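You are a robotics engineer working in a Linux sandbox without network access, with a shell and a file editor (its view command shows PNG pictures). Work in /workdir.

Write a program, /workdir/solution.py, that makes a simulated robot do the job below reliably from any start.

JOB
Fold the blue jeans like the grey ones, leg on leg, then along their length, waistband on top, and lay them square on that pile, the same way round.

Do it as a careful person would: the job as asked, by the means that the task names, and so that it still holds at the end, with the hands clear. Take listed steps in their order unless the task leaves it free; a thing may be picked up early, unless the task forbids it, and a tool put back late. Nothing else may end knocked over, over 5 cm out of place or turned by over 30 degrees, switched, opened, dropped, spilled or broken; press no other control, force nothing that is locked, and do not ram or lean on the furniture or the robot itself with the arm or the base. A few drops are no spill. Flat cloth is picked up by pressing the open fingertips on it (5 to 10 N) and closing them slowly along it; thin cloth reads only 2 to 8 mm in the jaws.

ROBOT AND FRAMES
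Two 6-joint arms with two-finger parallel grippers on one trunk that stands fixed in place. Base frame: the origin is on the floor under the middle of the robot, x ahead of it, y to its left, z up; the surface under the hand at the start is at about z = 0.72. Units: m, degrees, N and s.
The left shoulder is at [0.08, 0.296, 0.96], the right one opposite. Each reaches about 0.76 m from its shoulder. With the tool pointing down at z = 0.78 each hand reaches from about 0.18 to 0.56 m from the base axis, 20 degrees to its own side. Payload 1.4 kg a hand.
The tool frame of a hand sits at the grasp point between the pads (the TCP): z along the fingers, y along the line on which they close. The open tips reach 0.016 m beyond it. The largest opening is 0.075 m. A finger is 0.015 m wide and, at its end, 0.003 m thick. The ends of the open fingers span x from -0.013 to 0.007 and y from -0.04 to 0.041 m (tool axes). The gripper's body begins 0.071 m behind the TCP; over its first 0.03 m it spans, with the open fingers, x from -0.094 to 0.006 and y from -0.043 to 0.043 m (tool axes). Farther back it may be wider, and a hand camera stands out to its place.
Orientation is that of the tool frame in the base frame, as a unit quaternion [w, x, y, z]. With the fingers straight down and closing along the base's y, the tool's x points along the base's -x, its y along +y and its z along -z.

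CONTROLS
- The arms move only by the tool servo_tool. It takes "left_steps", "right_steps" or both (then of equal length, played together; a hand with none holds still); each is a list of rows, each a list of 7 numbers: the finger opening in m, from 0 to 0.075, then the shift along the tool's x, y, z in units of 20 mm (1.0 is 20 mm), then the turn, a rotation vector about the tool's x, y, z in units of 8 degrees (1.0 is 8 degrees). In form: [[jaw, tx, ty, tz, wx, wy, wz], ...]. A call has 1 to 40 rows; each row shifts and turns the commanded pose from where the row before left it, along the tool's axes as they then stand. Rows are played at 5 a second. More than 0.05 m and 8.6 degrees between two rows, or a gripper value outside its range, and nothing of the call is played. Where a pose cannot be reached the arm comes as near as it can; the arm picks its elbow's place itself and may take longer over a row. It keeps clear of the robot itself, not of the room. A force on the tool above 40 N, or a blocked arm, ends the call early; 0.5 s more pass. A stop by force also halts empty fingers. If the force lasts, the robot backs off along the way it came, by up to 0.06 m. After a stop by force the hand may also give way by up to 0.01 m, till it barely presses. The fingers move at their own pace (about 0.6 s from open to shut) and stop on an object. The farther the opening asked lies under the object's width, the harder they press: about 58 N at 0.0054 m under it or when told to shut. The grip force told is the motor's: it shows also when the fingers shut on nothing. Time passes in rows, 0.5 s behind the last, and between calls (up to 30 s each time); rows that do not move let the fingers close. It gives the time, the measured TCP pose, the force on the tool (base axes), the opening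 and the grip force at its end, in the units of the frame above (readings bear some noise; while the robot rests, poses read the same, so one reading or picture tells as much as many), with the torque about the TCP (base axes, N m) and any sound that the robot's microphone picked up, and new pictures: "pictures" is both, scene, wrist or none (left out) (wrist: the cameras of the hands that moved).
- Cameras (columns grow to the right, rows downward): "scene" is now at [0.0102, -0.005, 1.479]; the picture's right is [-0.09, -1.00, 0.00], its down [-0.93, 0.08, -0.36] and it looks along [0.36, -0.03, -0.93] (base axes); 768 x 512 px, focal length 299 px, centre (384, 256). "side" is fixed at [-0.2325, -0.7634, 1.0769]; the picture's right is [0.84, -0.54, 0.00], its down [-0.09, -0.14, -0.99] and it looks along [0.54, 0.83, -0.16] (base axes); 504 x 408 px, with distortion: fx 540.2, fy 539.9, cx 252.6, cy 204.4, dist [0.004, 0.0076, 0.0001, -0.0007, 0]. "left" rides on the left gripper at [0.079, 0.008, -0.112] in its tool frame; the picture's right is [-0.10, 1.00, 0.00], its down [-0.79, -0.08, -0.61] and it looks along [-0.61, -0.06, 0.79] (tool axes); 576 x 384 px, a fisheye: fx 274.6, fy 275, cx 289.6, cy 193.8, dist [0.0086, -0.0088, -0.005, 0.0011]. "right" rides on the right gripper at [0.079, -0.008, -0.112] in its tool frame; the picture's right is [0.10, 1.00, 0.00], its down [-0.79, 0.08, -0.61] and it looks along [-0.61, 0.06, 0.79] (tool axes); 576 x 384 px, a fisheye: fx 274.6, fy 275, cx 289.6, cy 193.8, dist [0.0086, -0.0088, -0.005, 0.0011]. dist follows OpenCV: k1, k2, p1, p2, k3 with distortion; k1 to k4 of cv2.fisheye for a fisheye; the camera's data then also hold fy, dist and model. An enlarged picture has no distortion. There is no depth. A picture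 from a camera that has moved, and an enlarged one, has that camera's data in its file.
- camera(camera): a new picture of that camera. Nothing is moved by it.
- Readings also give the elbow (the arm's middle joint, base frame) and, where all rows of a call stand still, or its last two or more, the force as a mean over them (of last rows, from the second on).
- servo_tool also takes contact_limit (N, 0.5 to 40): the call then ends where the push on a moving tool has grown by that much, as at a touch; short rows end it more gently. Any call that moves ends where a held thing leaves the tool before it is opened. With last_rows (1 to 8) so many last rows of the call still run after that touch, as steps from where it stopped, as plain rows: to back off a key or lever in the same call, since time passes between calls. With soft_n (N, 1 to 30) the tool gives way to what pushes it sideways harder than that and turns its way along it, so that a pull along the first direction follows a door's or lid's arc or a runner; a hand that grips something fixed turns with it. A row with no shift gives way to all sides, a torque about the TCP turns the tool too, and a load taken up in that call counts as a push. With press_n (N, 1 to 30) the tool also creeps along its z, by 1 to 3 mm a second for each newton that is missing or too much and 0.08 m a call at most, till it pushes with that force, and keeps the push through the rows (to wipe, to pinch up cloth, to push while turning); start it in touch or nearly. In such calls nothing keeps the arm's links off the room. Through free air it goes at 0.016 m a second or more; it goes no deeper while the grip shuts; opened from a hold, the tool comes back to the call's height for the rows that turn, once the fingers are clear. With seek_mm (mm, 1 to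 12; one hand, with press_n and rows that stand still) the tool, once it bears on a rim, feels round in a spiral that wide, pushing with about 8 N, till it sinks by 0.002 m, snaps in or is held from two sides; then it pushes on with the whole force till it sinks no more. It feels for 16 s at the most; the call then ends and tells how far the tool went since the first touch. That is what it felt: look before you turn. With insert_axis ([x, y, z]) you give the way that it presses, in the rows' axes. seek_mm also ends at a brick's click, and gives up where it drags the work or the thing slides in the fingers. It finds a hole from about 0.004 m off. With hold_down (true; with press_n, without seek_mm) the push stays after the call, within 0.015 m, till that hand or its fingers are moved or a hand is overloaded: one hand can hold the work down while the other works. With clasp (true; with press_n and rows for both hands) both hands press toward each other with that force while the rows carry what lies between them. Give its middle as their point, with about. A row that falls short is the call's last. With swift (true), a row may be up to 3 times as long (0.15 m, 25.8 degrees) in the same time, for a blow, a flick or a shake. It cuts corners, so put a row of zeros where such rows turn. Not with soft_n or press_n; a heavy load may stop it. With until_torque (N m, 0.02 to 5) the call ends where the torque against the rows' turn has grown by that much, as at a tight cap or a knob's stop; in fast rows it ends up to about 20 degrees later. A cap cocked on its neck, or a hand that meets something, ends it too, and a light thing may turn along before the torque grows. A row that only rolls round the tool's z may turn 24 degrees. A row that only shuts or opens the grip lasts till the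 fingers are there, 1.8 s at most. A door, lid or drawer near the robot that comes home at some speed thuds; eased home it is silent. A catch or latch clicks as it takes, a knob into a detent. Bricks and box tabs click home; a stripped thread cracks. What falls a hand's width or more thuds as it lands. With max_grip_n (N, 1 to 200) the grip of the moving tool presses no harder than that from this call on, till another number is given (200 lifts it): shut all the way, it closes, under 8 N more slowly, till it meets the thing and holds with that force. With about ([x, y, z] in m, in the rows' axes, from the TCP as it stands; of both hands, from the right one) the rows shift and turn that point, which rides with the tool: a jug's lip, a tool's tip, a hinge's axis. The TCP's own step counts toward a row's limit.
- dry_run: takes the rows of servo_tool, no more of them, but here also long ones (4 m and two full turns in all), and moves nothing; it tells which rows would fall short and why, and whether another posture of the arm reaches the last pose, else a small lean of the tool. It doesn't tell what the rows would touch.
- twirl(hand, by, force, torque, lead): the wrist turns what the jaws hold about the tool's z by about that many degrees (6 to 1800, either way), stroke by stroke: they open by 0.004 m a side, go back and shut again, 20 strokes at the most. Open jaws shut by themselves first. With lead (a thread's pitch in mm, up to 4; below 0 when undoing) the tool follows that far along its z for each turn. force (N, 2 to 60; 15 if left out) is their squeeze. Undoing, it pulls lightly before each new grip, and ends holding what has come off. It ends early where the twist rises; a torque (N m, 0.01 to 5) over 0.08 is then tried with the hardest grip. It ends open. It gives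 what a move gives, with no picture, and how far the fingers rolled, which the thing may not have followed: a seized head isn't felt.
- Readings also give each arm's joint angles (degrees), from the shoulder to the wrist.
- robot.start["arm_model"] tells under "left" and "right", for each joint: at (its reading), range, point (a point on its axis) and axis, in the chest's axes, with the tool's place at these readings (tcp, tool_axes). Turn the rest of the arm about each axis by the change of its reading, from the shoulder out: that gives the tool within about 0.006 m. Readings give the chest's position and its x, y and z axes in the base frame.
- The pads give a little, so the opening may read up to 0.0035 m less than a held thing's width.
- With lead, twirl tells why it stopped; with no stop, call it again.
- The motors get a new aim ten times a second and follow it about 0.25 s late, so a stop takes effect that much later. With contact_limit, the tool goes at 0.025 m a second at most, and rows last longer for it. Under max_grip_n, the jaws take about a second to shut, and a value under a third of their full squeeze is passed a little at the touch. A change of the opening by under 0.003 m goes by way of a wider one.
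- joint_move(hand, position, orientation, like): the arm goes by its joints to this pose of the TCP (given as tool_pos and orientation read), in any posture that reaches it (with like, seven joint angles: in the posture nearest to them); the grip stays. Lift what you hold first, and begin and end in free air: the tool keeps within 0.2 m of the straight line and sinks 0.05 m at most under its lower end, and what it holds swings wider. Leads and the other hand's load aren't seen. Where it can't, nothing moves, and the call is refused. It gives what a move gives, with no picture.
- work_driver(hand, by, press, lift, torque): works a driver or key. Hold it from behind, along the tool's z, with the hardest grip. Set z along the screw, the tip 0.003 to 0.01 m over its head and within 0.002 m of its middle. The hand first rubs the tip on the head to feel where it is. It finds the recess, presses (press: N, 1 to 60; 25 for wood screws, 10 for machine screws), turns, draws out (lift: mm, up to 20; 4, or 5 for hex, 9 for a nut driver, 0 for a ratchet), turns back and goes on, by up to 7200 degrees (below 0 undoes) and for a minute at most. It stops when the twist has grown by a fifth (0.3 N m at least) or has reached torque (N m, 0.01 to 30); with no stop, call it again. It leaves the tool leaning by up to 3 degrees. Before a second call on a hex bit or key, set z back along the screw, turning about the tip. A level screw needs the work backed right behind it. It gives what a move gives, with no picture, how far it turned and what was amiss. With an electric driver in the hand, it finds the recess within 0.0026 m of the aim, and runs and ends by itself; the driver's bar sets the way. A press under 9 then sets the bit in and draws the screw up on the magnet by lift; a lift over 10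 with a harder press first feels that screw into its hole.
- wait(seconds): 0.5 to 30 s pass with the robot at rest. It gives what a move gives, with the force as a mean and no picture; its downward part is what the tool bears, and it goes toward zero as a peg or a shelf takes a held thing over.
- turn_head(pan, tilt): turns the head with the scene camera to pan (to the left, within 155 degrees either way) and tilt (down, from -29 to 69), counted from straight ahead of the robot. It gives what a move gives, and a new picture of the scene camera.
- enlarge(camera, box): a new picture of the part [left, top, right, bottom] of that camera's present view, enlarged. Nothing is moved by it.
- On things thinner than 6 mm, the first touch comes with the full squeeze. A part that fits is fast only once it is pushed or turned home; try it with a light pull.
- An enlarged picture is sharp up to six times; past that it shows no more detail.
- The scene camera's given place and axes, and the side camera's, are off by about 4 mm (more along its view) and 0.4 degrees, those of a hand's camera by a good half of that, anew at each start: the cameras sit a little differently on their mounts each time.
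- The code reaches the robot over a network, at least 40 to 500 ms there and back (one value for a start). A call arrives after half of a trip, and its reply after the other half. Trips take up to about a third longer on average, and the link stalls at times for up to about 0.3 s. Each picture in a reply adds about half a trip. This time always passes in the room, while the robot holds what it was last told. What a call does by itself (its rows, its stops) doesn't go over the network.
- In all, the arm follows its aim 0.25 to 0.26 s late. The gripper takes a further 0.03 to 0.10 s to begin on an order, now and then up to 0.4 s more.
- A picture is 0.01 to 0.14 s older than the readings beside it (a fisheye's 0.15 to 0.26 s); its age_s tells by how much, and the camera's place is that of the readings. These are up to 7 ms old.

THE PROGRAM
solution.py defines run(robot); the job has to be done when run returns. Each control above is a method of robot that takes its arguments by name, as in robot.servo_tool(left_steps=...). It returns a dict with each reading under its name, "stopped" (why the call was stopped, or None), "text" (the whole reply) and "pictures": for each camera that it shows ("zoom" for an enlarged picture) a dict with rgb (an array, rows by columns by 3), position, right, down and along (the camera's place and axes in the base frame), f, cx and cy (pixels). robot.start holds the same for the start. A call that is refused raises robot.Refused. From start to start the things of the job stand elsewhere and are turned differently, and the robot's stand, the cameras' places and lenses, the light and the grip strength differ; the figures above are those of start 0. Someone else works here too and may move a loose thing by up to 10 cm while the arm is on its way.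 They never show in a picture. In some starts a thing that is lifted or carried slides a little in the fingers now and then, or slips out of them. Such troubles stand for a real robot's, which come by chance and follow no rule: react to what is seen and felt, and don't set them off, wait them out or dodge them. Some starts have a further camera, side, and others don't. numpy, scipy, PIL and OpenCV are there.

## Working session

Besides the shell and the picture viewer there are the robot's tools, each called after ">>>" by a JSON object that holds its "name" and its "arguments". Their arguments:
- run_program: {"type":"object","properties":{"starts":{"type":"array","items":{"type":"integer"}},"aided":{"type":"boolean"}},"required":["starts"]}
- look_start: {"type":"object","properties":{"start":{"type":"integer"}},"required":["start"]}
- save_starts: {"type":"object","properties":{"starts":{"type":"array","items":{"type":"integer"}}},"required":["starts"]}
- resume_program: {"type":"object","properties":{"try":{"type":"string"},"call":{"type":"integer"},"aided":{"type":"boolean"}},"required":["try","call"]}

Start 0 reads:
time: 0.0
left_tool_pos: [0.3165, 0.2367, 0.9671]
left_orientation: [0.0, 0.005, 1.0, 0.003]
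left_force: [0.1, 0.2, -0.3]
left_ft_torque: [0.0, -0.03, 0.02]
left_gripper_width: 0.075
left_grip_force: 0.2
left_joint angles: [12.1, 7.8, 0.0, 99.2, 73.1, 90.3, 11.5]
left_elbow: [0.1126, 0.2894, 1.2236]
right_tool_pos: [0.3224, -0.0763, 0.9329]
right_orientation: [0.0, -0.007, 1.0, 0.003]
right_force: [-0.6, 0.4, -0.6]
right_ft_torque: [-0.01, 0.04, 0.0]
right_gripper_width: 0.0748
right_grip_force: 0.1
right_joint angles: [36.1, 24.2, 0.0, 85.8, 69.8, 89.7, 35.2]
right_elbow: [0.1641, -0.2259, 1.1977]
chest position: [0.0001, -0.0001, 0.9601]
chest axes: [[1.0, -0.0002, 0.0], [0.0002, 1.0, 0.0], [0.0, 0.0, 1.0]]
head pan, tilt: [-5.0, 68.8]
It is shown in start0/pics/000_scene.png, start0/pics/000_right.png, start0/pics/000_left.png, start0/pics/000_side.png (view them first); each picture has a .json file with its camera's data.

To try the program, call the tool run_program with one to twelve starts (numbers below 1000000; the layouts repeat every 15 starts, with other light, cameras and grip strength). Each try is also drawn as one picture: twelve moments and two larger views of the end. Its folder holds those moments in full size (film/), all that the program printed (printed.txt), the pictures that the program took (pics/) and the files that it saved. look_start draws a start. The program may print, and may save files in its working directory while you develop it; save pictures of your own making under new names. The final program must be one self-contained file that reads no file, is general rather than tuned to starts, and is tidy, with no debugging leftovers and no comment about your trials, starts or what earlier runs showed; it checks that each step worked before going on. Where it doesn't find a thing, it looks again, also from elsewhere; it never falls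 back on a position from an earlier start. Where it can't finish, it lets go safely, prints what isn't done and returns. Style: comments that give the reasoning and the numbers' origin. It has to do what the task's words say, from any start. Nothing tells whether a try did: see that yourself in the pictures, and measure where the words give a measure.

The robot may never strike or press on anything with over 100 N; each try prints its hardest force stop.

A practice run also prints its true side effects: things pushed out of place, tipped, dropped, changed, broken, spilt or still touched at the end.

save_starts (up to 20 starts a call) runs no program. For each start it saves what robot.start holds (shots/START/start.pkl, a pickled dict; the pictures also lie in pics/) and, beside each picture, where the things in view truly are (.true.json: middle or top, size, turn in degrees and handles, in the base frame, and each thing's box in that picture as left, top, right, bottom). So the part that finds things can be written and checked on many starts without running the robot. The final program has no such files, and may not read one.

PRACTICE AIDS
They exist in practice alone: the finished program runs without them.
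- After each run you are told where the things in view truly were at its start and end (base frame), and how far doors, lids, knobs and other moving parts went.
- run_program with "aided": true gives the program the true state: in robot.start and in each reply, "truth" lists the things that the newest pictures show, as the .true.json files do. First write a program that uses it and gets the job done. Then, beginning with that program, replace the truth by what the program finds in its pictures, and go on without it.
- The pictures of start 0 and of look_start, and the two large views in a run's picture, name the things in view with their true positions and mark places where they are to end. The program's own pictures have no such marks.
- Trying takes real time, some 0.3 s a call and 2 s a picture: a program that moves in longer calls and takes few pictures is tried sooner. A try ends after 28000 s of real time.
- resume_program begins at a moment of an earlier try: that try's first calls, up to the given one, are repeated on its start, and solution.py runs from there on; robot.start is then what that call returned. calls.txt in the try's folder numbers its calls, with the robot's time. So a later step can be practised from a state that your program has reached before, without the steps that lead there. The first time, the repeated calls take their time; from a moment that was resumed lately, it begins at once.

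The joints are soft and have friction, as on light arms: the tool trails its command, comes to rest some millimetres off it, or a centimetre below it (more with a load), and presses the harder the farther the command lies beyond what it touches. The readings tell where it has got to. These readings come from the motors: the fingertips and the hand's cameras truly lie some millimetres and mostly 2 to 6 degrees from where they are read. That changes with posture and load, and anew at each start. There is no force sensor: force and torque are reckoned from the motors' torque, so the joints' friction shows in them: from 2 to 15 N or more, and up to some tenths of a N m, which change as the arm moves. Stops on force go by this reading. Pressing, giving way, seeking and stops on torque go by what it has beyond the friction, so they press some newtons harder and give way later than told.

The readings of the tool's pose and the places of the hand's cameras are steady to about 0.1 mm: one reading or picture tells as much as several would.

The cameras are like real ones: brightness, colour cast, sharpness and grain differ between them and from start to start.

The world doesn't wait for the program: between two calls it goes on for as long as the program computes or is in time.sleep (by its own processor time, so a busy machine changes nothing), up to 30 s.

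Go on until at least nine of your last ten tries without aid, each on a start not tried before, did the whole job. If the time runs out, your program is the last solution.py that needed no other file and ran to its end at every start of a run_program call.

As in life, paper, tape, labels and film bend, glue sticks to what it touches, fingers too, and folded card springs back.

```bash
cd /workdir; ls -laR . | head -60; nproc; free -g; python3 -c "import numpy, scipy, cv2, PIL; print(numpy.__version__, scipy.__version__, cv2.__version__, PIL.__version__)"; python3 --version; pip list 2>/dev/null
```

```text
.:
total 16
drwxr-xr-x  4 agent agent 4096 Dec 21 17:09 .
drwxr-xr-x 22 root  root  4096 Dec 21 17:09 ..
drwxr-xr-x  2 agent agent 4096 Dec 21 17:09 pics
drwxr-xr-x  3 agent agent 4096 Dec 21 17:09 start0

./pics:
total 8
drwxr-xr-x 2 agent agent 4096 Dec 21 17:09 .
drwxr-xr-x 4 agent agent 4096 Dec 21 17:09 ..

./start0:
total 12
drwxr-xr-x 3 agent agent 4096 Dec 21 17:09 .
drwxr-xr-x 4 agent agent 4096 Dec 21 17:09 ..
drwxr-xr-x 2 agent agent 4096 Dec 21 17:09 pics

./start0/pics:
total 1232
drwxr-xr-x 2 agent agent   4096 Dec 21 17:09 .
drwxr-xr-x 3 agent agent   4096 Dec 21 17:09 ..
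-rw-r--r-- 1 agent agent    273 Jan  1  1970 000_left.json
-rw-r--r-- 1 agent agent 247617 Jan  1  1970 000_left.png
-rw-r--r-- 1 agent agent    272 Jan  1  1970 000_right.json
-rw-r--r-- 1 agent agent 259277 Jan  1  1970 000_right.png
-rw-r--r-- 1 agent agent    196 Jan  1  1970 000_scene.json
-rw-r--r-- 1 agent agent 484490 Jan  1  1970 000_scene.png
-rw-r--r-- 1 agent agent    276 Jan  1  1970 000_side.json
-rw-r--r-- 1 agent agent 236480 Jan  1  1970 000_side.png
2
               total        used        free      shared  buff/cache   available
Mem:               3           0           3           0           0           3
Swap:              0           0           0
2.3.5 1.16.1 4.12.0 12.3.0
Python 3.13.15
```

View /workdir/start0/pics/000_scene.png

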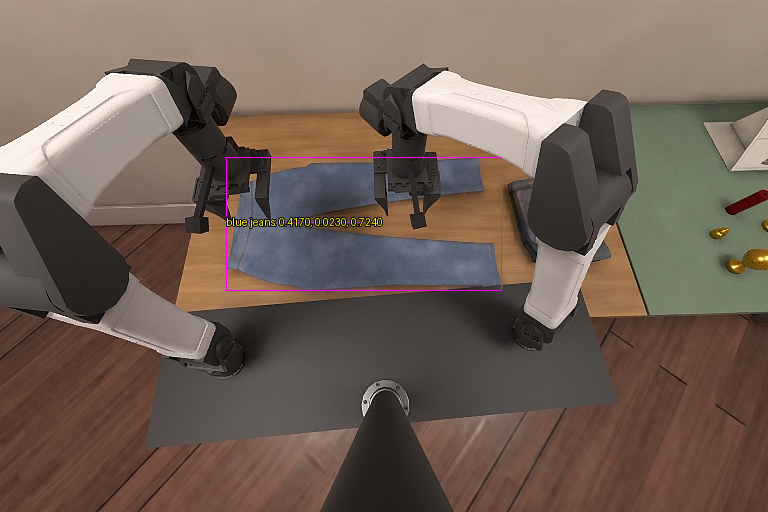

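View /workdir/start0/pics/000_right.png

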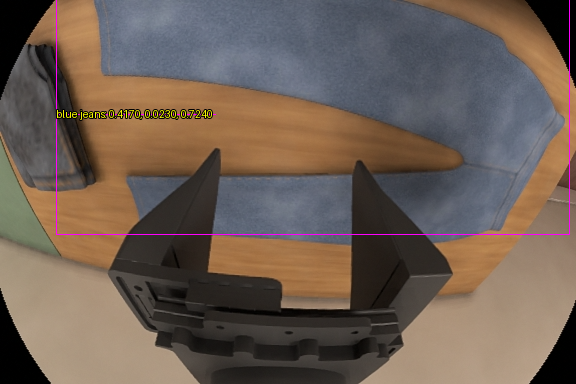

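View /workdir/start0/pics/000_left.png

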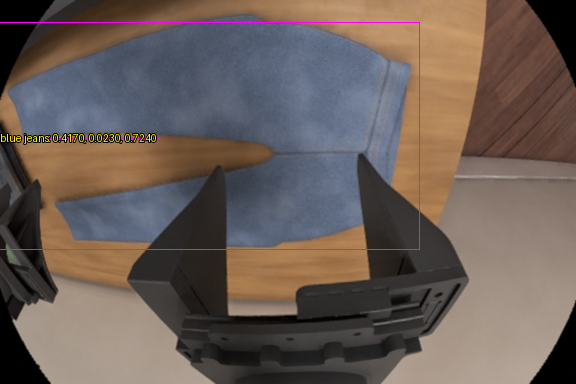

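View /workdir/start0/pics/000_side.png

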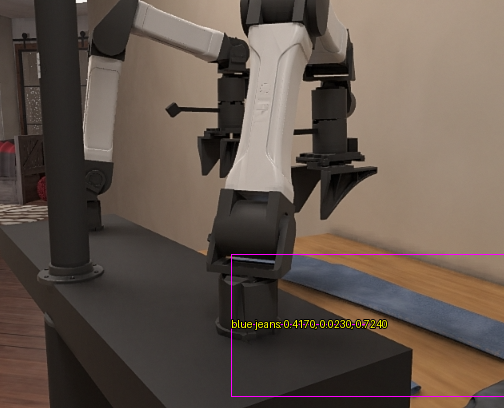

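>>> {"name": "save_starts", "arguments": {"starts": [0,1,2,3,4,5,6,7,8,9,10,11,12,13,14]}}

```text
shots/0: start.pkl, pics/000_scene.true.json, pics/000_right.true.json, pics/000_left.true.json, pics/000_side.true.json
shots/1: start.pkl, pics/000_scene.true.json, pics/000_right.true.json, pics/000_left.true.json, pics/000_side.true.json
shots/2: start.pkl, pics/000_scene.true.json, pics/000_right.true.json, pics/000_left.true.json, pics/000_side.true.json
shots/3: start.pkl, pics/000_scene.true.json, pics/000_right.true.json, pics/000_left.true.json, pics/000_side.true.json
shots/4: start.pkl, pics/000_scene.true.json, pics/000_right.true.json, pics/000_left.true.json, pics/000_side.true.json
shots/5: start.pkl, pics/000_scene.true.json, pics/000_right.true.json, pics/000_left.true.json, pics/000_side.true.json
shots/6: start.pkl, pics/000_scene.true.json, pics/000_right.true.json, pics/000_left.true.json, pics/000_side.true.json
shots/7: start.pkl, pics/000_scene.true.json, pics/000_right.true.json, pics/000_left.true.json, pics/000_side.true.json
shots/8: start.pkl, pics/000_scene.true.json, pics/000_right.true.json, pics/000_left.true.json, pics/000_side.true.json
shots/9: start.pkl, pics/000_scene.true.json, pics/000_right.true.json, pics/000_left.true.json, pics/000_side.true.json
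shots/10: start.pkl, pics/000_scene.true.json, pics/000_right.true.json, pics/000_left.true.json, pics/000_side.true.json
shots/11: start.pkl, pics/000_scene.true.json, pics/000_right.true.json, pics/000_left.true.json, pics/000_side.true.json
shots/12: start.pkl, pics/000_scene.true.json, pics/000_right.true.json, pics/000_left.true.json, pics/000_side.true.json
shots/13: start.pkl, pics/000_scene.true.json, pics/000_right.true.json, pics/000_left.true.json, pics/000_side.true.json
shots/14: start.pkl, pics/000_scene.true.json, pics/000_right.true.json, pics/000_left.true.json, pics/000_side.true.json
```

```bash
cd /workdir; cat start0/pics/*.json
```

```text
{"position": [0.2368, 0.2452, 1.0801], "right": [0.1085, 0.9941, 0.0036], "down": [0.7865, -0.088, 0.6113], "along": [0.608, -0.0636, -0.7914], "f": 274.6, "cx": 289.6, "cy": 193.8, "fy": 275.0, "dist": [0.0086, -0.0088, -0.005, 0.0011], "model": "fisheye", "age_s": 0.245}{"position": [0.2429, -0.0866, 1.0448], "right": [-0.1123, 0.9937, 0.0045], "down": [0.786, 0.086, 0.6123], "along": [0.608, 0.0724, -0.7906], "f": 274.6, "cx": 289.6, "cy": 193.8, "fy": 275.0, "dist": [0.0086, -0.0088, -0.005, 0.0011], "model": "fisheye", "age_s": 0.183}{"position": [0.0102, -0.005, 1.479], "right": [-0.0876, -0.9962, 0.0], "down": [-0.9285, 0.0817, -0.3624], "along": [0.361, -0.0318, -0.932], "f": 299.4, "cx": 384.0, "cy": 256.0, "age_s": 0.024}{"position": [-0.2325, -0.7634, 1.0769], "right": [0.839, -0.5441, 0.0], "down": [-0.0892, -0.1375, -0.9865], "along": [0.5367, 0.8277, -0.1639], "f": 540.2, "cx": 252.6, "cy": 204.4, "fy": 539.9, "dist": [0.004, 0.0076, 0.0001, -0.0007, 0], "model": "radial", "age_s": 0.113}
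```

```bash
cd /workdir; ls shots/0 shots/0/pics; for i in 0 1 2 3; do cat shots/$i/pics/000_scene.true.json; echo; done; python3 -c "
import pickle
d=pickle.load(open('shots/0/start.pkl','rb'))
for k,v in d.items():
    if k=='pictures':
        for c,p in v.items(): print(c,{a:(b if a!='rgb' else b.shape) for a,b in p.items()})
    else: print(repr(k),repr(v))
"
python3 -c "
from PIL import Image
for g in range(3):
    W=Image.new('RGB',(768*2,512*3))
    for j in range(6):
        i=g*6+j
        if i<15: W.paste(Image.open(f'shots/{i}/pics/000_scene.png'),((j%2)*768,(j//2)*512))
    W.save(f'pics/m{g}.png')
"
```

```text
shots/0:
pics
start.pkl

shots/0/pics:
000_left.json
000_left.png
000_left.true.json
000_right.json
000_right.png
000_right.true.json
000_scene.json
000_scene.png
000_scene.true.json
000_side.json
000_side.png
000_side.true.json
{"time_s": 0.0, "things": [{"name": "blue jeans", "centre": [0.417, 0.023, 0.724], "corners": [[0.301, 0.391, 0.732], [0.194, -0.32, 0.729], [0.599, -0.343, 0.729], [0.577, 0.376, 0.728]], "top_z": 0.739, "box": [226, 157, 501, 290]}]}
{"time_s": 0.0, "things": [{"name": "blue jeans", "centre": [0.417, 0.023, 0.724], "corners": [[0.301, 0.391, 0.732], [0.194, -0.32, 0.729], [0.599, -0.343, 0.729], [0.577, 0.376, 0.728]], "top_z": 0.739, "box": [168, 99, 532, 285]}]}
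{"time_s": 0.0, "things": [{"name": "blue jeans", "centre": [0.452, -0.154, 0.724], "corners": [[0.336, 0.214, 0.732], [0.229, -0.497, 0.729], [0.634, -0.52, 0.729], [0.612, 0.199, 0.728]], "top_z": 0.739, "box": [272, 104, 563, 258]}]}
{"time_s": 0.0, "things": [{"name": "blue jeans", "centre": [0.487, 0.023, 0.724], "corners": [[0.372, 0.391, 0.732], [0.265, -0.32, 0.729], [0.669, -0.344, 0.729], [0.647, 0.376, 0.728]], "top_z": 0.739, "box": [203, 98, 509, 244]}]}
'stopped' None
'text' 'time: 0.0\nleft_tool_pos: [0.3165, 0.2367, 0.9671]\nleft_orientation: [0.0, 0.005, 1.0, 0.003]\nleft_force: [0.1, 0.2, -0.3]\nleft_ft_torque: [0.0, -0.03, 0.02]\nleft_gripper_width: 0.075\nleft_grip_force: 0.2\nleft_joint angles: [12.1, 7.8, 0.0, 99.2, 73.1, 90.3, 11.5]\nleft_elbow: [0.1126, 0.2894, 1.2236]\nright_tool_pos: [0.3224, -0.0763, 0.9329]\nright_orientation: [0.0, -0.007, 1.0, 0.003]\nright_force: [-0.6, 0.4, -0.6]\nright_ft_torque: [-0.01, 0.04, 0.0]\nright_gripper_width: 0.0748\nright_grip_force: 0.1\nright_joint angles: [36.1, 24.2, 0.0, 85.8, 69.8, 89.7, 35.2]\nright_elbow: [0.1641, -0.2259, 1.1977]\nchest position: [0.0001, -0.0001, 0.9601]\nchest axes: [[1.0, -0.0002, 0.0], [0.0002, 1.0, 0.0], [0.0, 0.0, 1.0]]\nhead pan, tilt: [-5.0, 68.8]'
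'time' 0.0
'left_tool_pos' [0.3165, 0.2367, 0.9671]
'left_orientation' [0.0, 0.005, 1.0, 0.003]
'left_force' [0.1, 0.2, -0.3]
'left_ft_torque' [0.0, -0.03, 0.02]
'left_gripper_width' 0.075
'left_grip_force' 0.2
'left_joint angles' [12.1, 7.8, 0.0, 99.2, 73.1, 90.3, 11.5]
'left_elbow' [0.1126, 0.2894, 1.2236]
'right_tool_pos' [0.3224, -0.0763, 0.9329]
'right_orientation' [0.0, -0.007, 1.0, 0.003]
'right_force' [-0.6, 0.4, -0.6]
'right_ft_torque' [-0.01, 0.04, 0.0]
'right_gripper_width' 0.0748
'right_grip_force' 0.1
'right_joint angles' [36.1, 24.2, 0.0, 85.8, 69.8, 89.7, 35.2]
'right_elbow' [0.1641, -0.2259, 1.1977]
'chest position' [0.0001, -0.0001, 0.9601]
'chest axes' [[1.0, -0.0002, 0.0], [0.0002, 1.0, 0.0], [0.0, 0.0, 1.0]]
'head pan, tilt' [-5.0, 68.8]
scene {'position': array([ 0.0102, -0.005 ,  1.479 ]), 'right': array([-0.0876, -0.9962,  0.    ]), 'down': array([-0.9285,  0.0817, -0.3624]), 'along': array([ 0.361 , -0.0318, -0.932 ]), 'f': 299.4, 'cx': 384.0, 'cy': 256.0, 'age_s': 0.024, 'rgb': (512, 768, 3)}
right {'position': array([ 0.2429, -0.0866,  1.0448]), 'right': array([-0.1123,  0.9937,  0.0045]), 'down': array([0.786 , 0.086 , 0.6123]), 'along': array([ 0.608 ,  0.0724, -0.7906]), 'f': 274.6, 'cx': 289.6, 'cy': 193.8, 'fy': 275.0, 'dist': array([ 0.0086, -0.0088, -0.005 ,  0.0011]), 'model': 'fisheye', 'age_s': 0.183, 'rgb': (384, 576, 3)}
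left {'position': array([0.2368, 0.2452, 1.0801]), 'right': array([0.1085, 0.9941, 0.0036]), 'down': array([ 0.7865, -0.088 ,  0.6113]), 'along': array([ 0.608 , -0.0636, -0.7914]), 'f': 274.6, 'cx': 289.6, 'cy': 193.8, 'fy': 275.0, 'dist': array([ 0.0086, -0.0088, -0.005 ,  0.0011]), 'model': 'fisheye', 'age_s': 0.245, 'rgb': (384, 576, 3)}
side {'position': array([-0.2325, -0.7634,  1.0769]), 'right': array([ 0.839 , -0.5441,  0.    ]), 'down': array([-0.0892, -0.1375, -0.9865]), 'along': array([ 0.5367,  0.8277, -0.1639]), 'f': 540.2, 'cx': 252.6, 'cy': 204.4, 'fy': 539.9, 'dist': array([ 0.004 ,  0.0076,  0.0001, -0.0007,  0.    ]), 'model': 'radial', 'age_s': 0.113, 'rgb': (408, 504, 3)}
'arm_model' {'left': {'at': [12.14, 7.75, 0.0, 99.24, 73.1, 90.27, 11.51], 'range': [[-148.0, 173.0], [-88.0, 118.0], [0.0, 0.0], [2.0, 175.0], [-88.0, 88.0], [2.0, 178.0], [-118.0, 118.0]], 'point': [[0.06, 0.3, -0.0409], [0.0795, 0.2958, 0.0], [0.0795, 0.2958, 0.0], [0.1144, 0.2883, 0.2616], [0.3606, 0.2353, 0.2474], [0.3991, 0.2271, 0.1733], [0.3605, 0.2355, 0.1381]], 'axis': [[0.0, 0.0, -1.0], [0.2103, 0.9776, 0.0], [0.0, 0.0, 0.0], [0.2103, 0.9776, 0.0], [0.2103, 0.9776, 0.0], [0.9776, -0.2103, -0.0016], [0.0005, -0.005, 1.0]], 'slides': [False, False, False, False, False, False, False], 'tcp': [0.3164, 0.2367, 0.0071], 'tool_axes': [[-0.9999, 0.011, 0.0006], [0.011, 0.9999, 0.005], [-0.0005, 0.005, -1.0]]}, 'right': {'at': [36.08, 24.25, 0.0, 85.79, 69.79, 89.72, 35.23], 'range': [[-148.0, 173.0], [-88.0, 118.0], [0.0, 0.0], [2.0, 175.0], [-88.0, 88.0], [2.0, 178.0], [-118.0, 118.0]], 'point': [[0.06, -0.3, -0.0409], [0.0761, -0.2882, 0.0], [0.0761, -0.2882, 0.0], [0.1638, -0.2244, 0.2407], [0.3664, -0.0767, 0.2131], [0.3986, -0.0533, 0.1393], [0.3666, -0.0764, 0.1038]], 'axis':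 [[0.0, 0.0, 1.0], [-0.5889, 0.8082, 0.0], [0.0, 0.0, 0.0], [-0.5889, 0.8082, 0.0], [-0.5889, 0.8082, 0.0], [-0.8082, -0.5889, -0.0031], [-0.0005, 0.0058, -1.0]], 'slides': [False, False, False, False, False, False, False], 'tcp': [0.3226, -0.0763, -0.0271], 'tool_axes': [[-0.9999, -0.0148, 0.0004], [-0.0148, 0.9999, 0.0058], [-0.0005, 0.0058, -1.0]]}}
```

View /workdir/pics/m0.png

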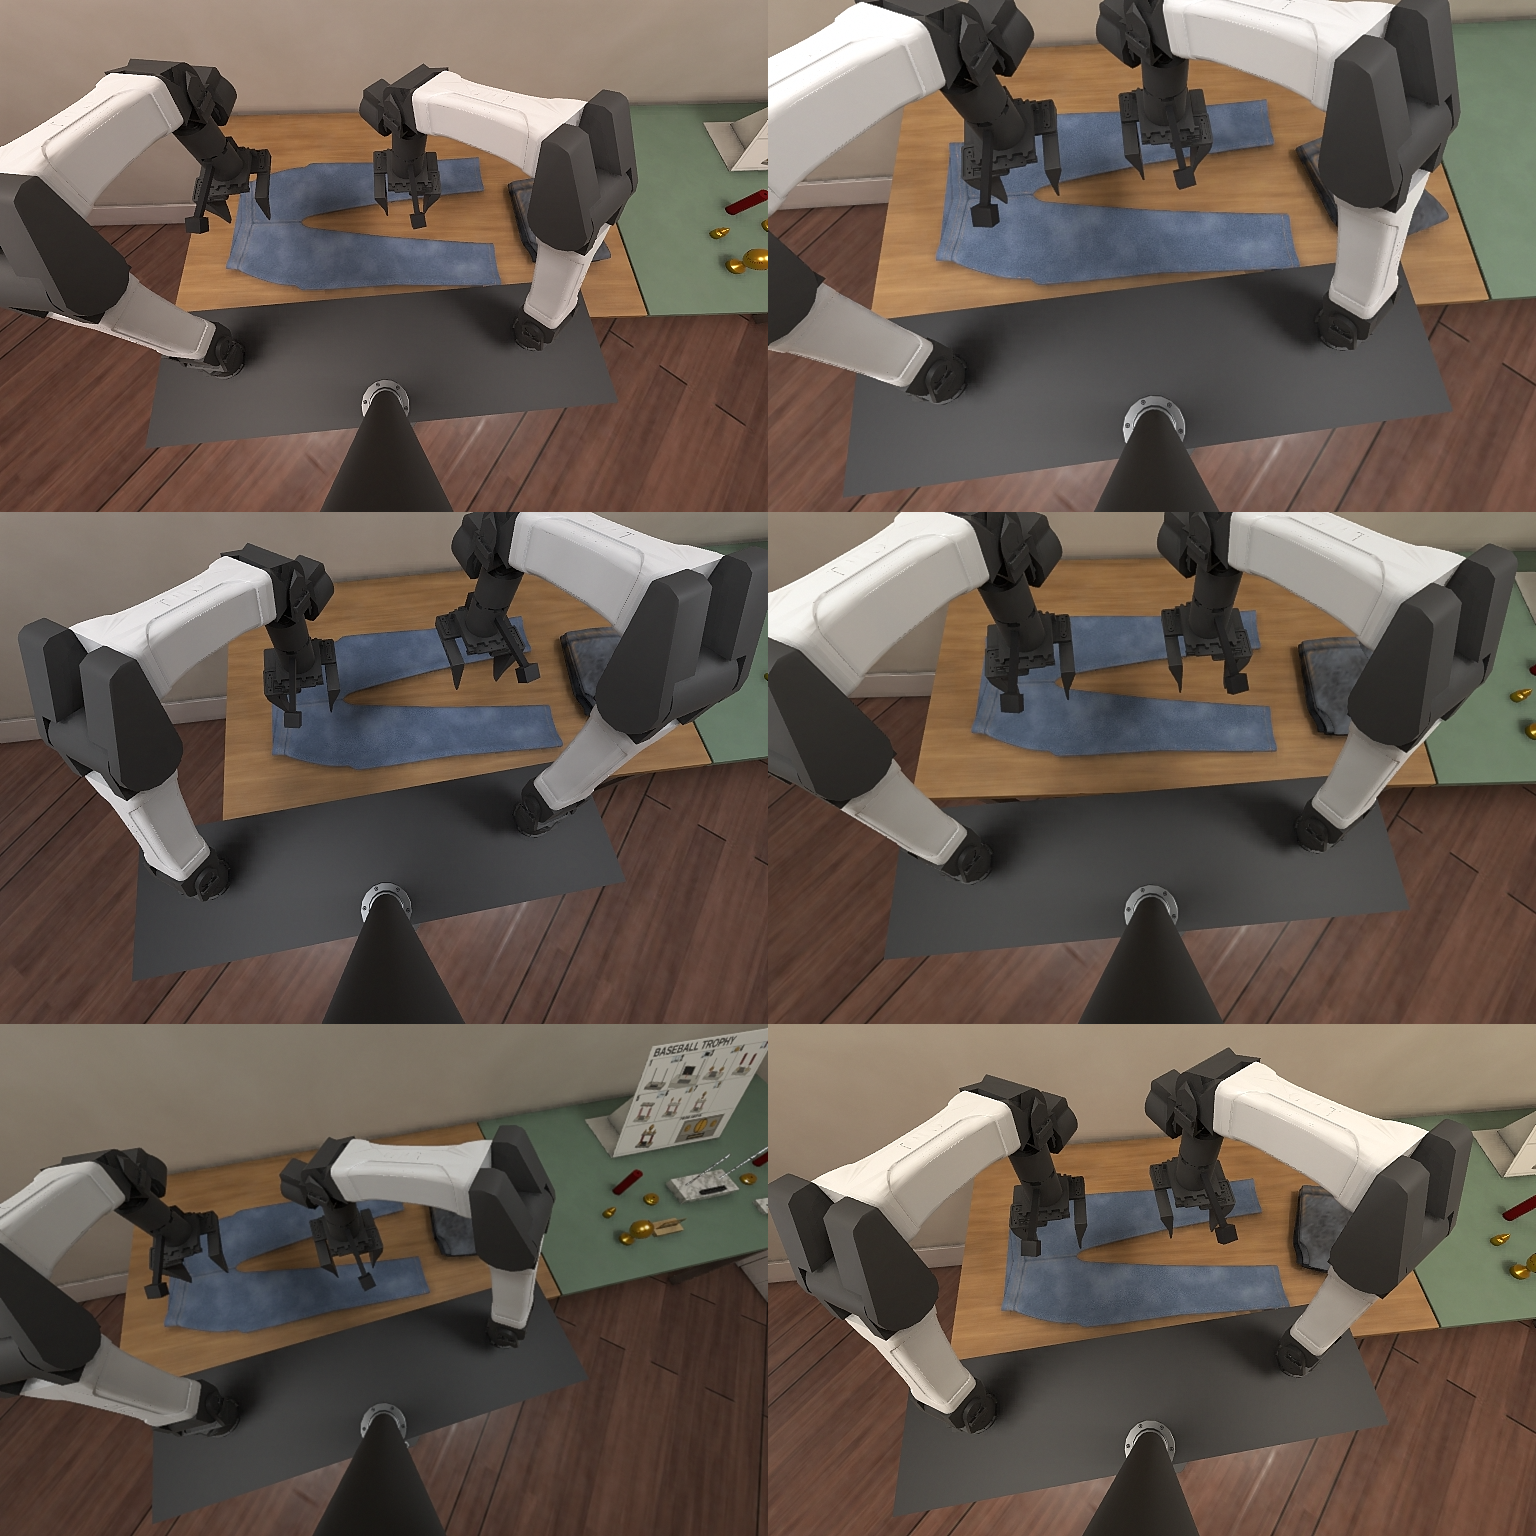

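View /workdir/pics/m1.png

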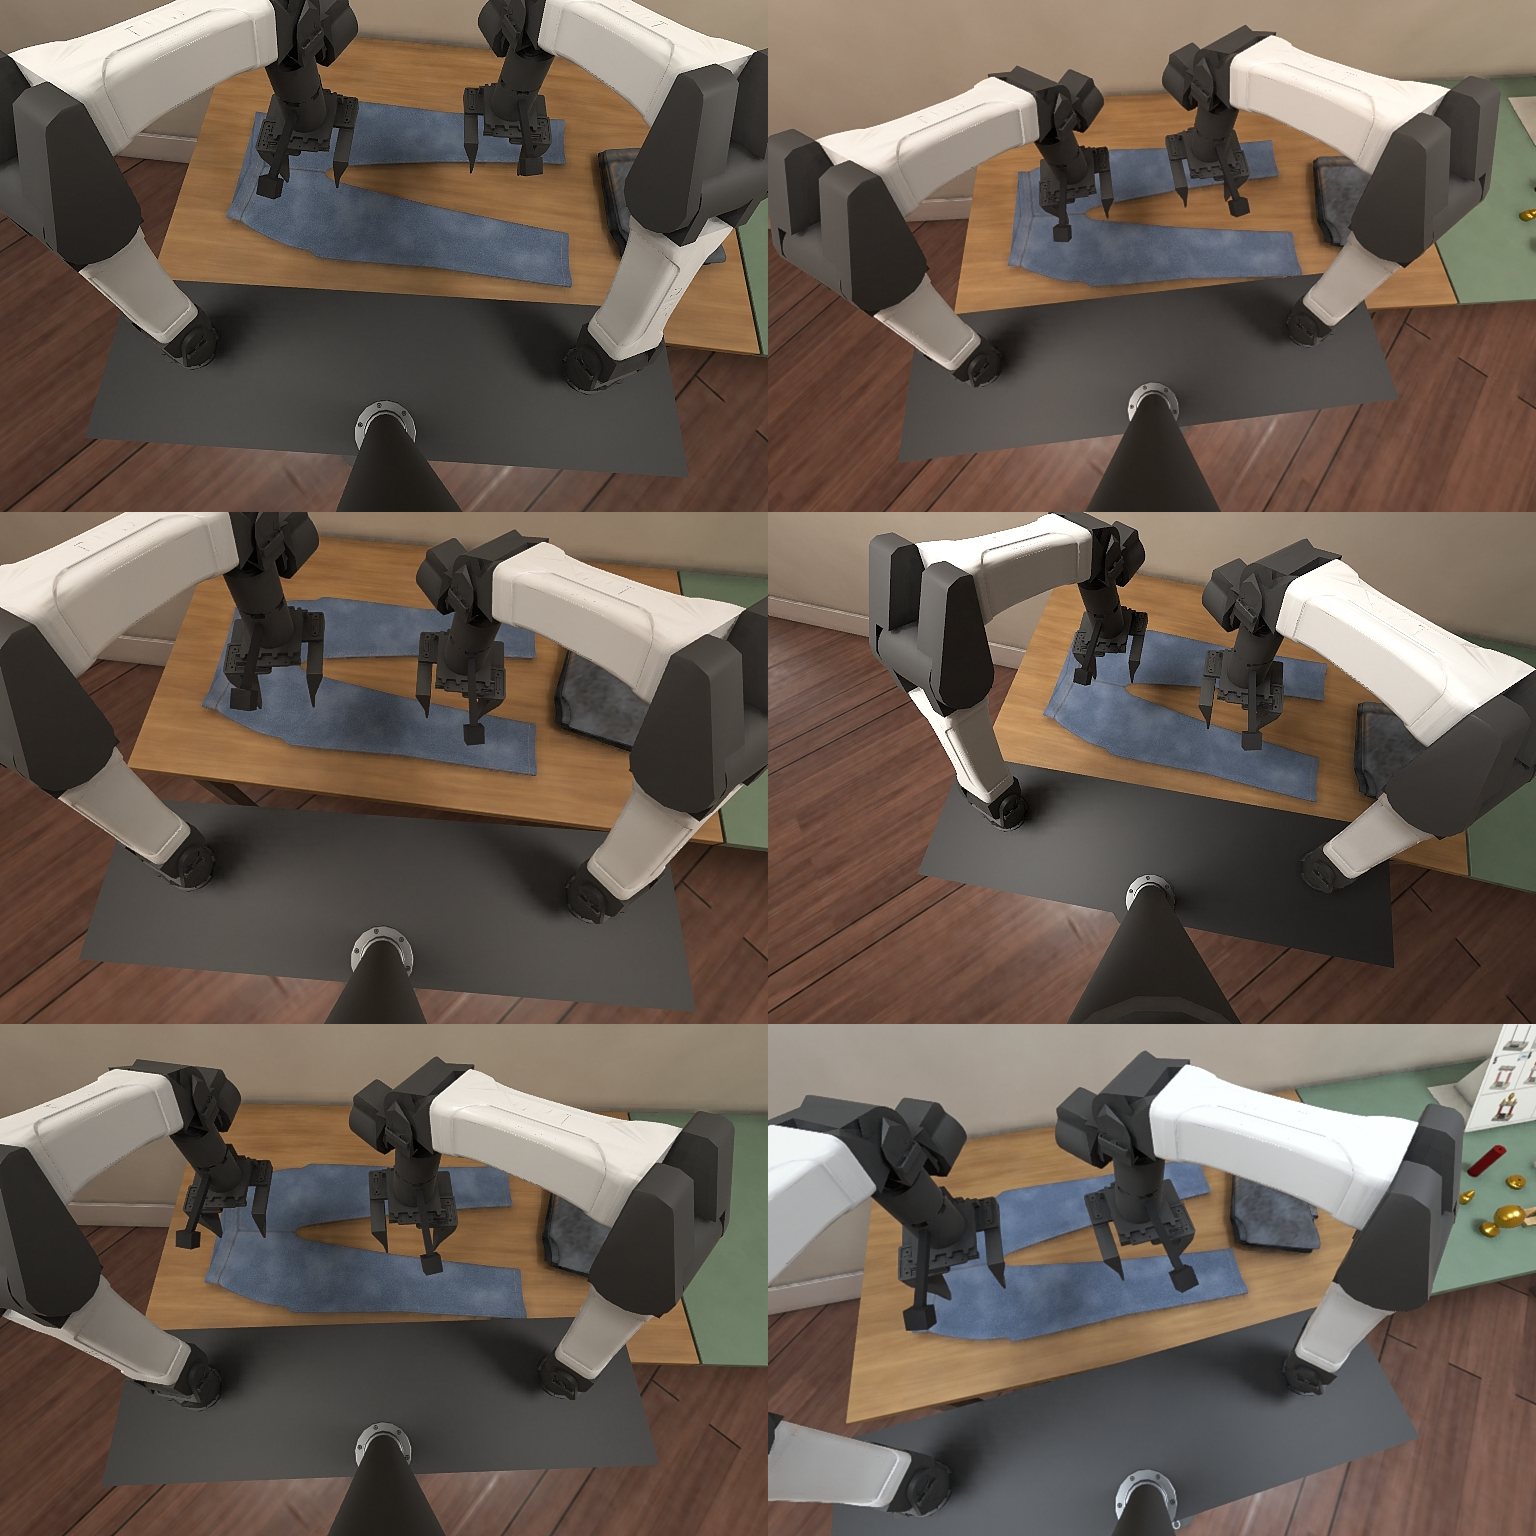

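View /workdir/pics/m2.png

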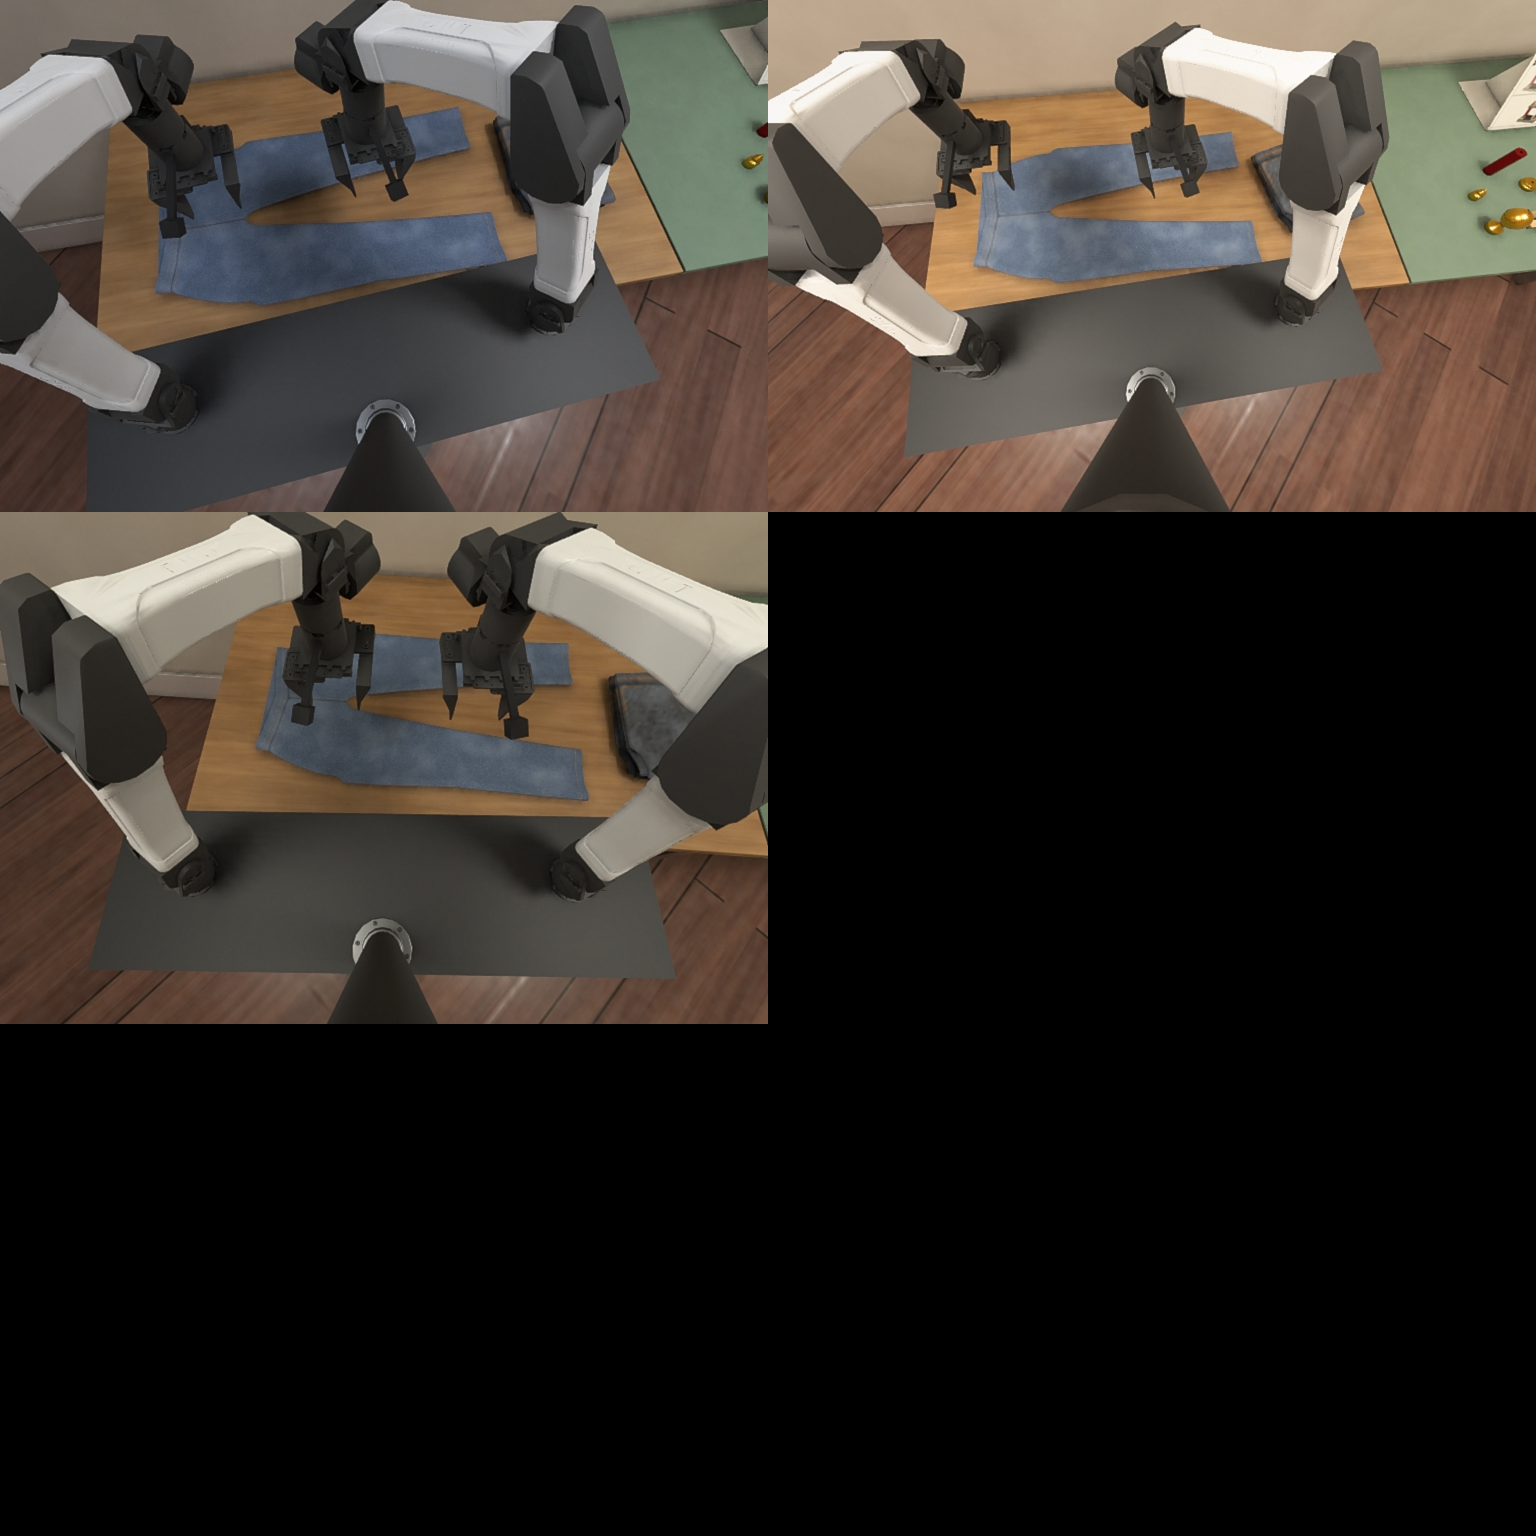

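```bash
cd /workdir; python3 -c "
import json,pickle,numpy as np
for i in range(15):
    d=pickle.load(open(f'shots/{i}/start.pkl','rb'))
    seen={}
    for c in ['scene','left','right','side']:
        try: t=json.load(open(f'shots/{i}/pics/000_{c}.true.json'))
        except: continue
        for th in t['things']:
            th.pop('box',None)
            seen[th['name']]=th
    print(i,d['left_tool_pos'],d['right_tool_pos'],d['head pan, tilt'],d['pictures']['scene']['position'],d['pictures']['scene']['f'],d['chest position'])
    for k,v in seen.items(): print('    ',v)
"
```

```text
0 [0.3165, 0.2367, 0.9671] [0.3224, -0.0763, 0.9329] [-5.0, 68.8] [ 0.0102 -0.005   1.479 ] 299.4 [0.0001, -0.0001, 0.9601]
     {'name': 'blue jeans', 'centre': [0.417, 0.023, 0.724], 'corners': [[0.301, 0.391, 0.732], [0.194, -0.32, 0.729], [0.599, -0.343, 0.729], [0.577, 0.376, 0.728]], 'top_z': 0.739}
1 [0.2999, 0.1443, 0.9636] [0.3246, -0.0671, 0.9333] [-7.5, 71.5] [ 0.0062 -0.0068  1.4764] 389.9 [0.0, 0.0002, 0.96]
     {'name': 'blue jeans', 'centre': [0.417, 0.023, 0.724], 'corners': [[0.301, 0.391, 0.732], [0.194, -0.32, 0.729], [0.599, -0.343, 0.729], [0.577, 0.376, 0.728]], 'top_z': 0.739}
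2 [0.3277, 0.0734, 0.9324] [0.3174, -0.2344, 0.9621] [-10.3, 71.7] [ 0.0056 -0.0094  1.4762] 321.4 [-0.0001, -0.0001, 0.9599]
     {'name': 'blue jeans', 'centre': [0.452, -0.154, 0.724], 'corners': [[0.336, 0.214, 0.732], [0.229, -0.497, 0.729], [0.634, -0.52, 0.729], [0.612, 0.199, 0.728]], 'top_z': 0.739}
3 [0.3043, 0.1407, 0.9809] [0.3103, -0.115, 0.9757] [-5.0, 71.7] [ 0.0061 -0.0046  1.4762] 339.0 [-0.0001, 0.0001, 0.96]
     {'name': 'blue jeans', 'centre': [0.487, 0.023, 0.724], 'corners': [[0.372, 0.391, 0.732], [0.265, -0.32, 0.729], [0.669, -0.344, 0.729], [0.647, 0.376, 0.728]], 'top_z': 0.739}
4 [0.3442, 0.2774, 0.9312] [0.2694, -0.0283, 0.9323] [-15.9, 67.6] [ 0.0097 -0.0158  1.4802] 286.1 [0.0002, 0.0, 0.9599]
     {'name': 'blue jeans', 'centre': [0.452, 0.129, 0.724], 'corners': [[0.336, 0.497, 0.732], [0.229, -0.214, 0.729], [0.634, -0.237, 0.729], [0.612, 0.482, 0.728]], 'top_z': 0.739}
     {'name': 'folded grey jeans', 'centre': [0.432, -0.394, 0.733], 'size': [0.199, 0.264, 0.027], 'yaw': -102.0, 'tilt': 0, 'foot_top_z': [0.72, 0.747]}
5 [0.3198, 0.1034, 0.9713] [0.3037, -0.1368, 0.9926] [-9.0, 67.6] [ 0.0112 -0.0091  1.4802] 315.2 [-0.0002, 0.0001, 0.9601]
     {'name': 'blue jeans', 'centre': [0.417, -0.048, 0.724], 'corners': [[0.301, 0.32, 0.732], [0.194, -0.391, 0.729], [0.599, -0.414, 0.729], [0.577, 0.305, 0.728]], 'top_z': 0.739}
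6 [0.3083, 0.1332, 0.9663] [0.3638, -0.1496, 0.9327] [3.7, 70.3] [0.0082 0.0035 1.4775] 391.1 [0.0001, -0.0, 0.96]
     {'name': 'blue jeans', 'centre': [0.452, -0.012, 0.724], 'corners': [[0.336, 0.356, 0.732], [0.229, -0.356, 0.729], [0.634, -0.379, 0.729], [0.612, 0.341, 0.728]], 'top_z': 0.739}
     {'name': 'folded grey jeans', 'centre': [0.421, -0.548, 0.733], 'size': [0.199, 0.264, 0.027], 'yaw': -89.0, 'tilt': 0, 'foot_top_z': [0.72, 0.747]}
7 [0.311, 0.0998, 0.9354] [0.3025, -0.1393, 0.9609] [-6.5, 69.4] [ 0.0091 -0.0063  1.4784] 321.4 [-0.0, -0.0001, 0.96]
     {'name': 'blue jeans', 'centre': [0.417, -0.048, 0.724], 'corners': [[0.301, 0.32, 0.732], [0.194, -0.391, 0.729], [0.599, -0.414, 0.729], [0.577, 0.305, 0.728]], 'top_z': 0.739}
8 [0.2938, 0.1585, 0.9855] [0.319, -0.0903, 0.9323] [4.3, 69.5] [0.0092 0.0042 1.4783] 393.7 [-0.0, -0.0001, 0.9602]
     {'name': 'blue jeans', 'centre': [0.523, 0.059, 0.724], 'corners': [[0.407, 0.426, 0.732], [0.3, -0.285, 0.729], [0.705, -0.308, 0.729], [0.683, 0.411, 0.728]], 'top_z': 0.739}
     {'name': 'folded grey jeans', 'centre': [0.506, -0.446, 0.76], 'size': [0.199, 0.264, 0.027], 'yaw': -105.0, 'tilt': 0, 'foot_top_z': [0.747, 0.774]}
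9 [0.361, 0.1552, 0.932] [0.2588, -0.0746, 0.9835] [10.3, 71.7] [0.0056 0.0094 1.4762] 315.8 [-0.0001, 0.0, 0.96]
     {'name': 'blue jeans', 'centre': [0.452, -0.012, 0.724], 'corners': [[0.336, 0.356, 0.732], [0.229, -0.356, 0.729], [0.634, -0.379, 0.729], [0.612, 0.341, 0.728]], 'top_z': 0.739}
10 [0.3174, 0.2353, 0.9317] [0.2664, -0.0555, 0.9653] [-2.0, 68.8] [ 0.0103 -0.002   1.479 ] 352.1 [-0.0001, -0.0001, 0.9598]
     {'name': 'blue jeans', 'centre': [0.417, 0.023, 0.724], 'corners': [[0.301, 0.391, 0.732], [0.194, -0.32, 0.729], [0.599, -0.343, 0.729], [0.577, 0.376, 0.728]], 'top_z': 0.739}
11 [0.2915, 0.1618, 0.9971] [0.2551, -0.0892, 1.0054] [-15.9, 64.5] [ 0.0135 -0.017   1.4835] 369.4 [0.0001, 0.0001, 0.96]
     {'name': 'blue jeans', 'centre': [0.487, 0.023, 0.724], 'corners': [[0.372, 0.391, 0.732], [0.265, -0.32, 0.729], [0.669, -0.344, 0.729], [0.647, 0.376, 0.728]], 'top_z': 0.739}
12 [0.3464, 0.1908, 0.9317] [0.3214, -0.0741, 0.9333] [-14.2, 70.3] [ 0.0078 -0.0136  1.4745] 383.8 [-0.0001, 0.0, 0.96]
     {'name': 'blue jeans', 'centre': [0.417, 0.023, 0.724], 'corners': [[0.301, 0.391, 0.732], [0.194, -0.32, 0.729], [0.599, -0.343, 0.729], [0.577, 0.376, 0.728]], 'top_z': 0.739}
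13 [0.384, 0.2548, 0.9328] [0.317, -0.0924, 0.9334] [-9.1, 71.0] [ 0.0066 -0.0084  1.4768] 311.7 [-0.0, 0.0001, 0.9603]
     {'name': 'blue jeans', 'centre': [0.417, 0.023, 0.724], 'corners': [[0.301, 0.391, 0.732], [0.194, -0.32, 0.729], [0.599, -0.343, 0.729], [0.577, 0.376, 0.728]], 'top_z': 0.739}
     {'name': 'folded grey jeans', 'centre': [0.39, -0.488, 0.733], 'size': [0.199, 0.264, 0.027], 'yaw': -83.0, 'tilt': 0, 'foot_top_z': [0.72, 0.747]}
14 [0.3201, 0.0879, 0.9632] [0.2999, -0.1437, 0.9682] [1.0, 68.6] [1.0600e-02 1.0000e-03 1.4792e+00] 368.5 [-0.0, 0.0001, 0.9601]
     {'name': 'blue jeans', 'centre': [0.452, -0.083, 0.724], 'corners': [[0.336, 0.285, 0.732], [0.229, -0.427, 0.729], [0.634, -0.45, 0.729], [0.612, 0.27, 0.728]], 'top_z': 0.739}
```

>>> {"name": "look_start", "arguments": {"start": 11}}

```text
time: 0.0
left_tool_pos: [0.2915, 0.1618, 0.9971]
left_orientation: [-0.003, 0.005, 1.0, -0.006]
left_force: [-0.4, -0.1, -0.6]
left_ft_torque: [0.01, 0.01, 0.01]
left_gripper_width: 0.0752
left_grip_force: 0.1
left_joint angles: [26.3, 7.9, 0.0, 92.3, 79.8, 89.2, 25.7]
left_elbow: [0.1092, 0.2745, 1.2208]
right_tool_pos: [0.2551, -0.0892, 1.0054]
right_orientation: [-0.003, -0.009, 1.0, 0.005]
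right_force: [-0.2, -0.1, 0.0]
right_ft_torque: [0.02, -0.02, -0.01]
right_gripper_width: 0.075
right_grip_force: 0.1
right_joint angles: [41.2, 10.5, 0.0, 87.4, 82.0, 89.3, 40.2]
right_elbow: [0.1117, -0.2559, 1.2181]
chest position: [0.0001, 0.0001, 0.96]
chest axes: [[1.0, -0.0002, 0.0], [0.0002, 1.0, 0.0], [0.0, 0.0, 1.0]]
head pan, tilt: [-15.9, 64.5]
pictures: runs/002_start11/pics/000_scene.png, runs/002_start11/pics/000_right.png, runs/002_start11/pics/000_left.png, runs/002_start11/pics/000_side.png
```

View /workdir/runs/002_start11/pics/000_scene.png

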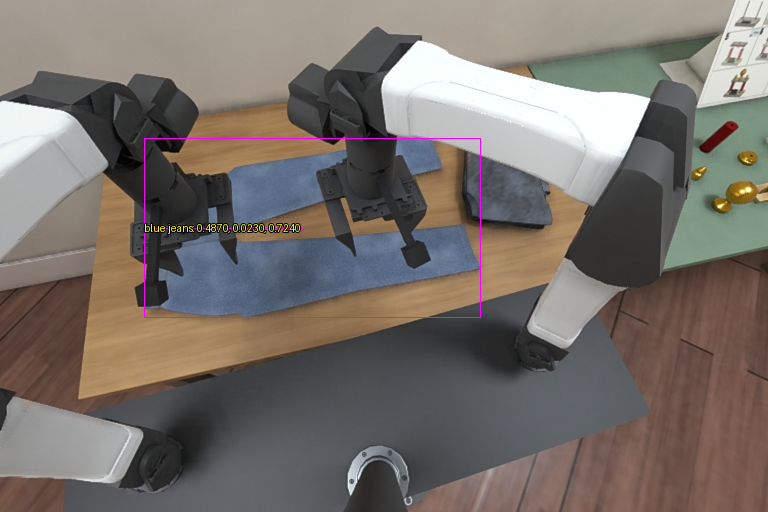

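```bash
cd /workdir; python3 -c "
from PIL import Image
W=Image.new('RGB',(576*3,384*5))
for i in range(15):
    W.paste(Image.open(f'shots/{i}/pics/000_right.png'),((i%3)*576,(i//3)*384))
W.save(f'pics/mr.png')
"
```

```text
(no output)
```

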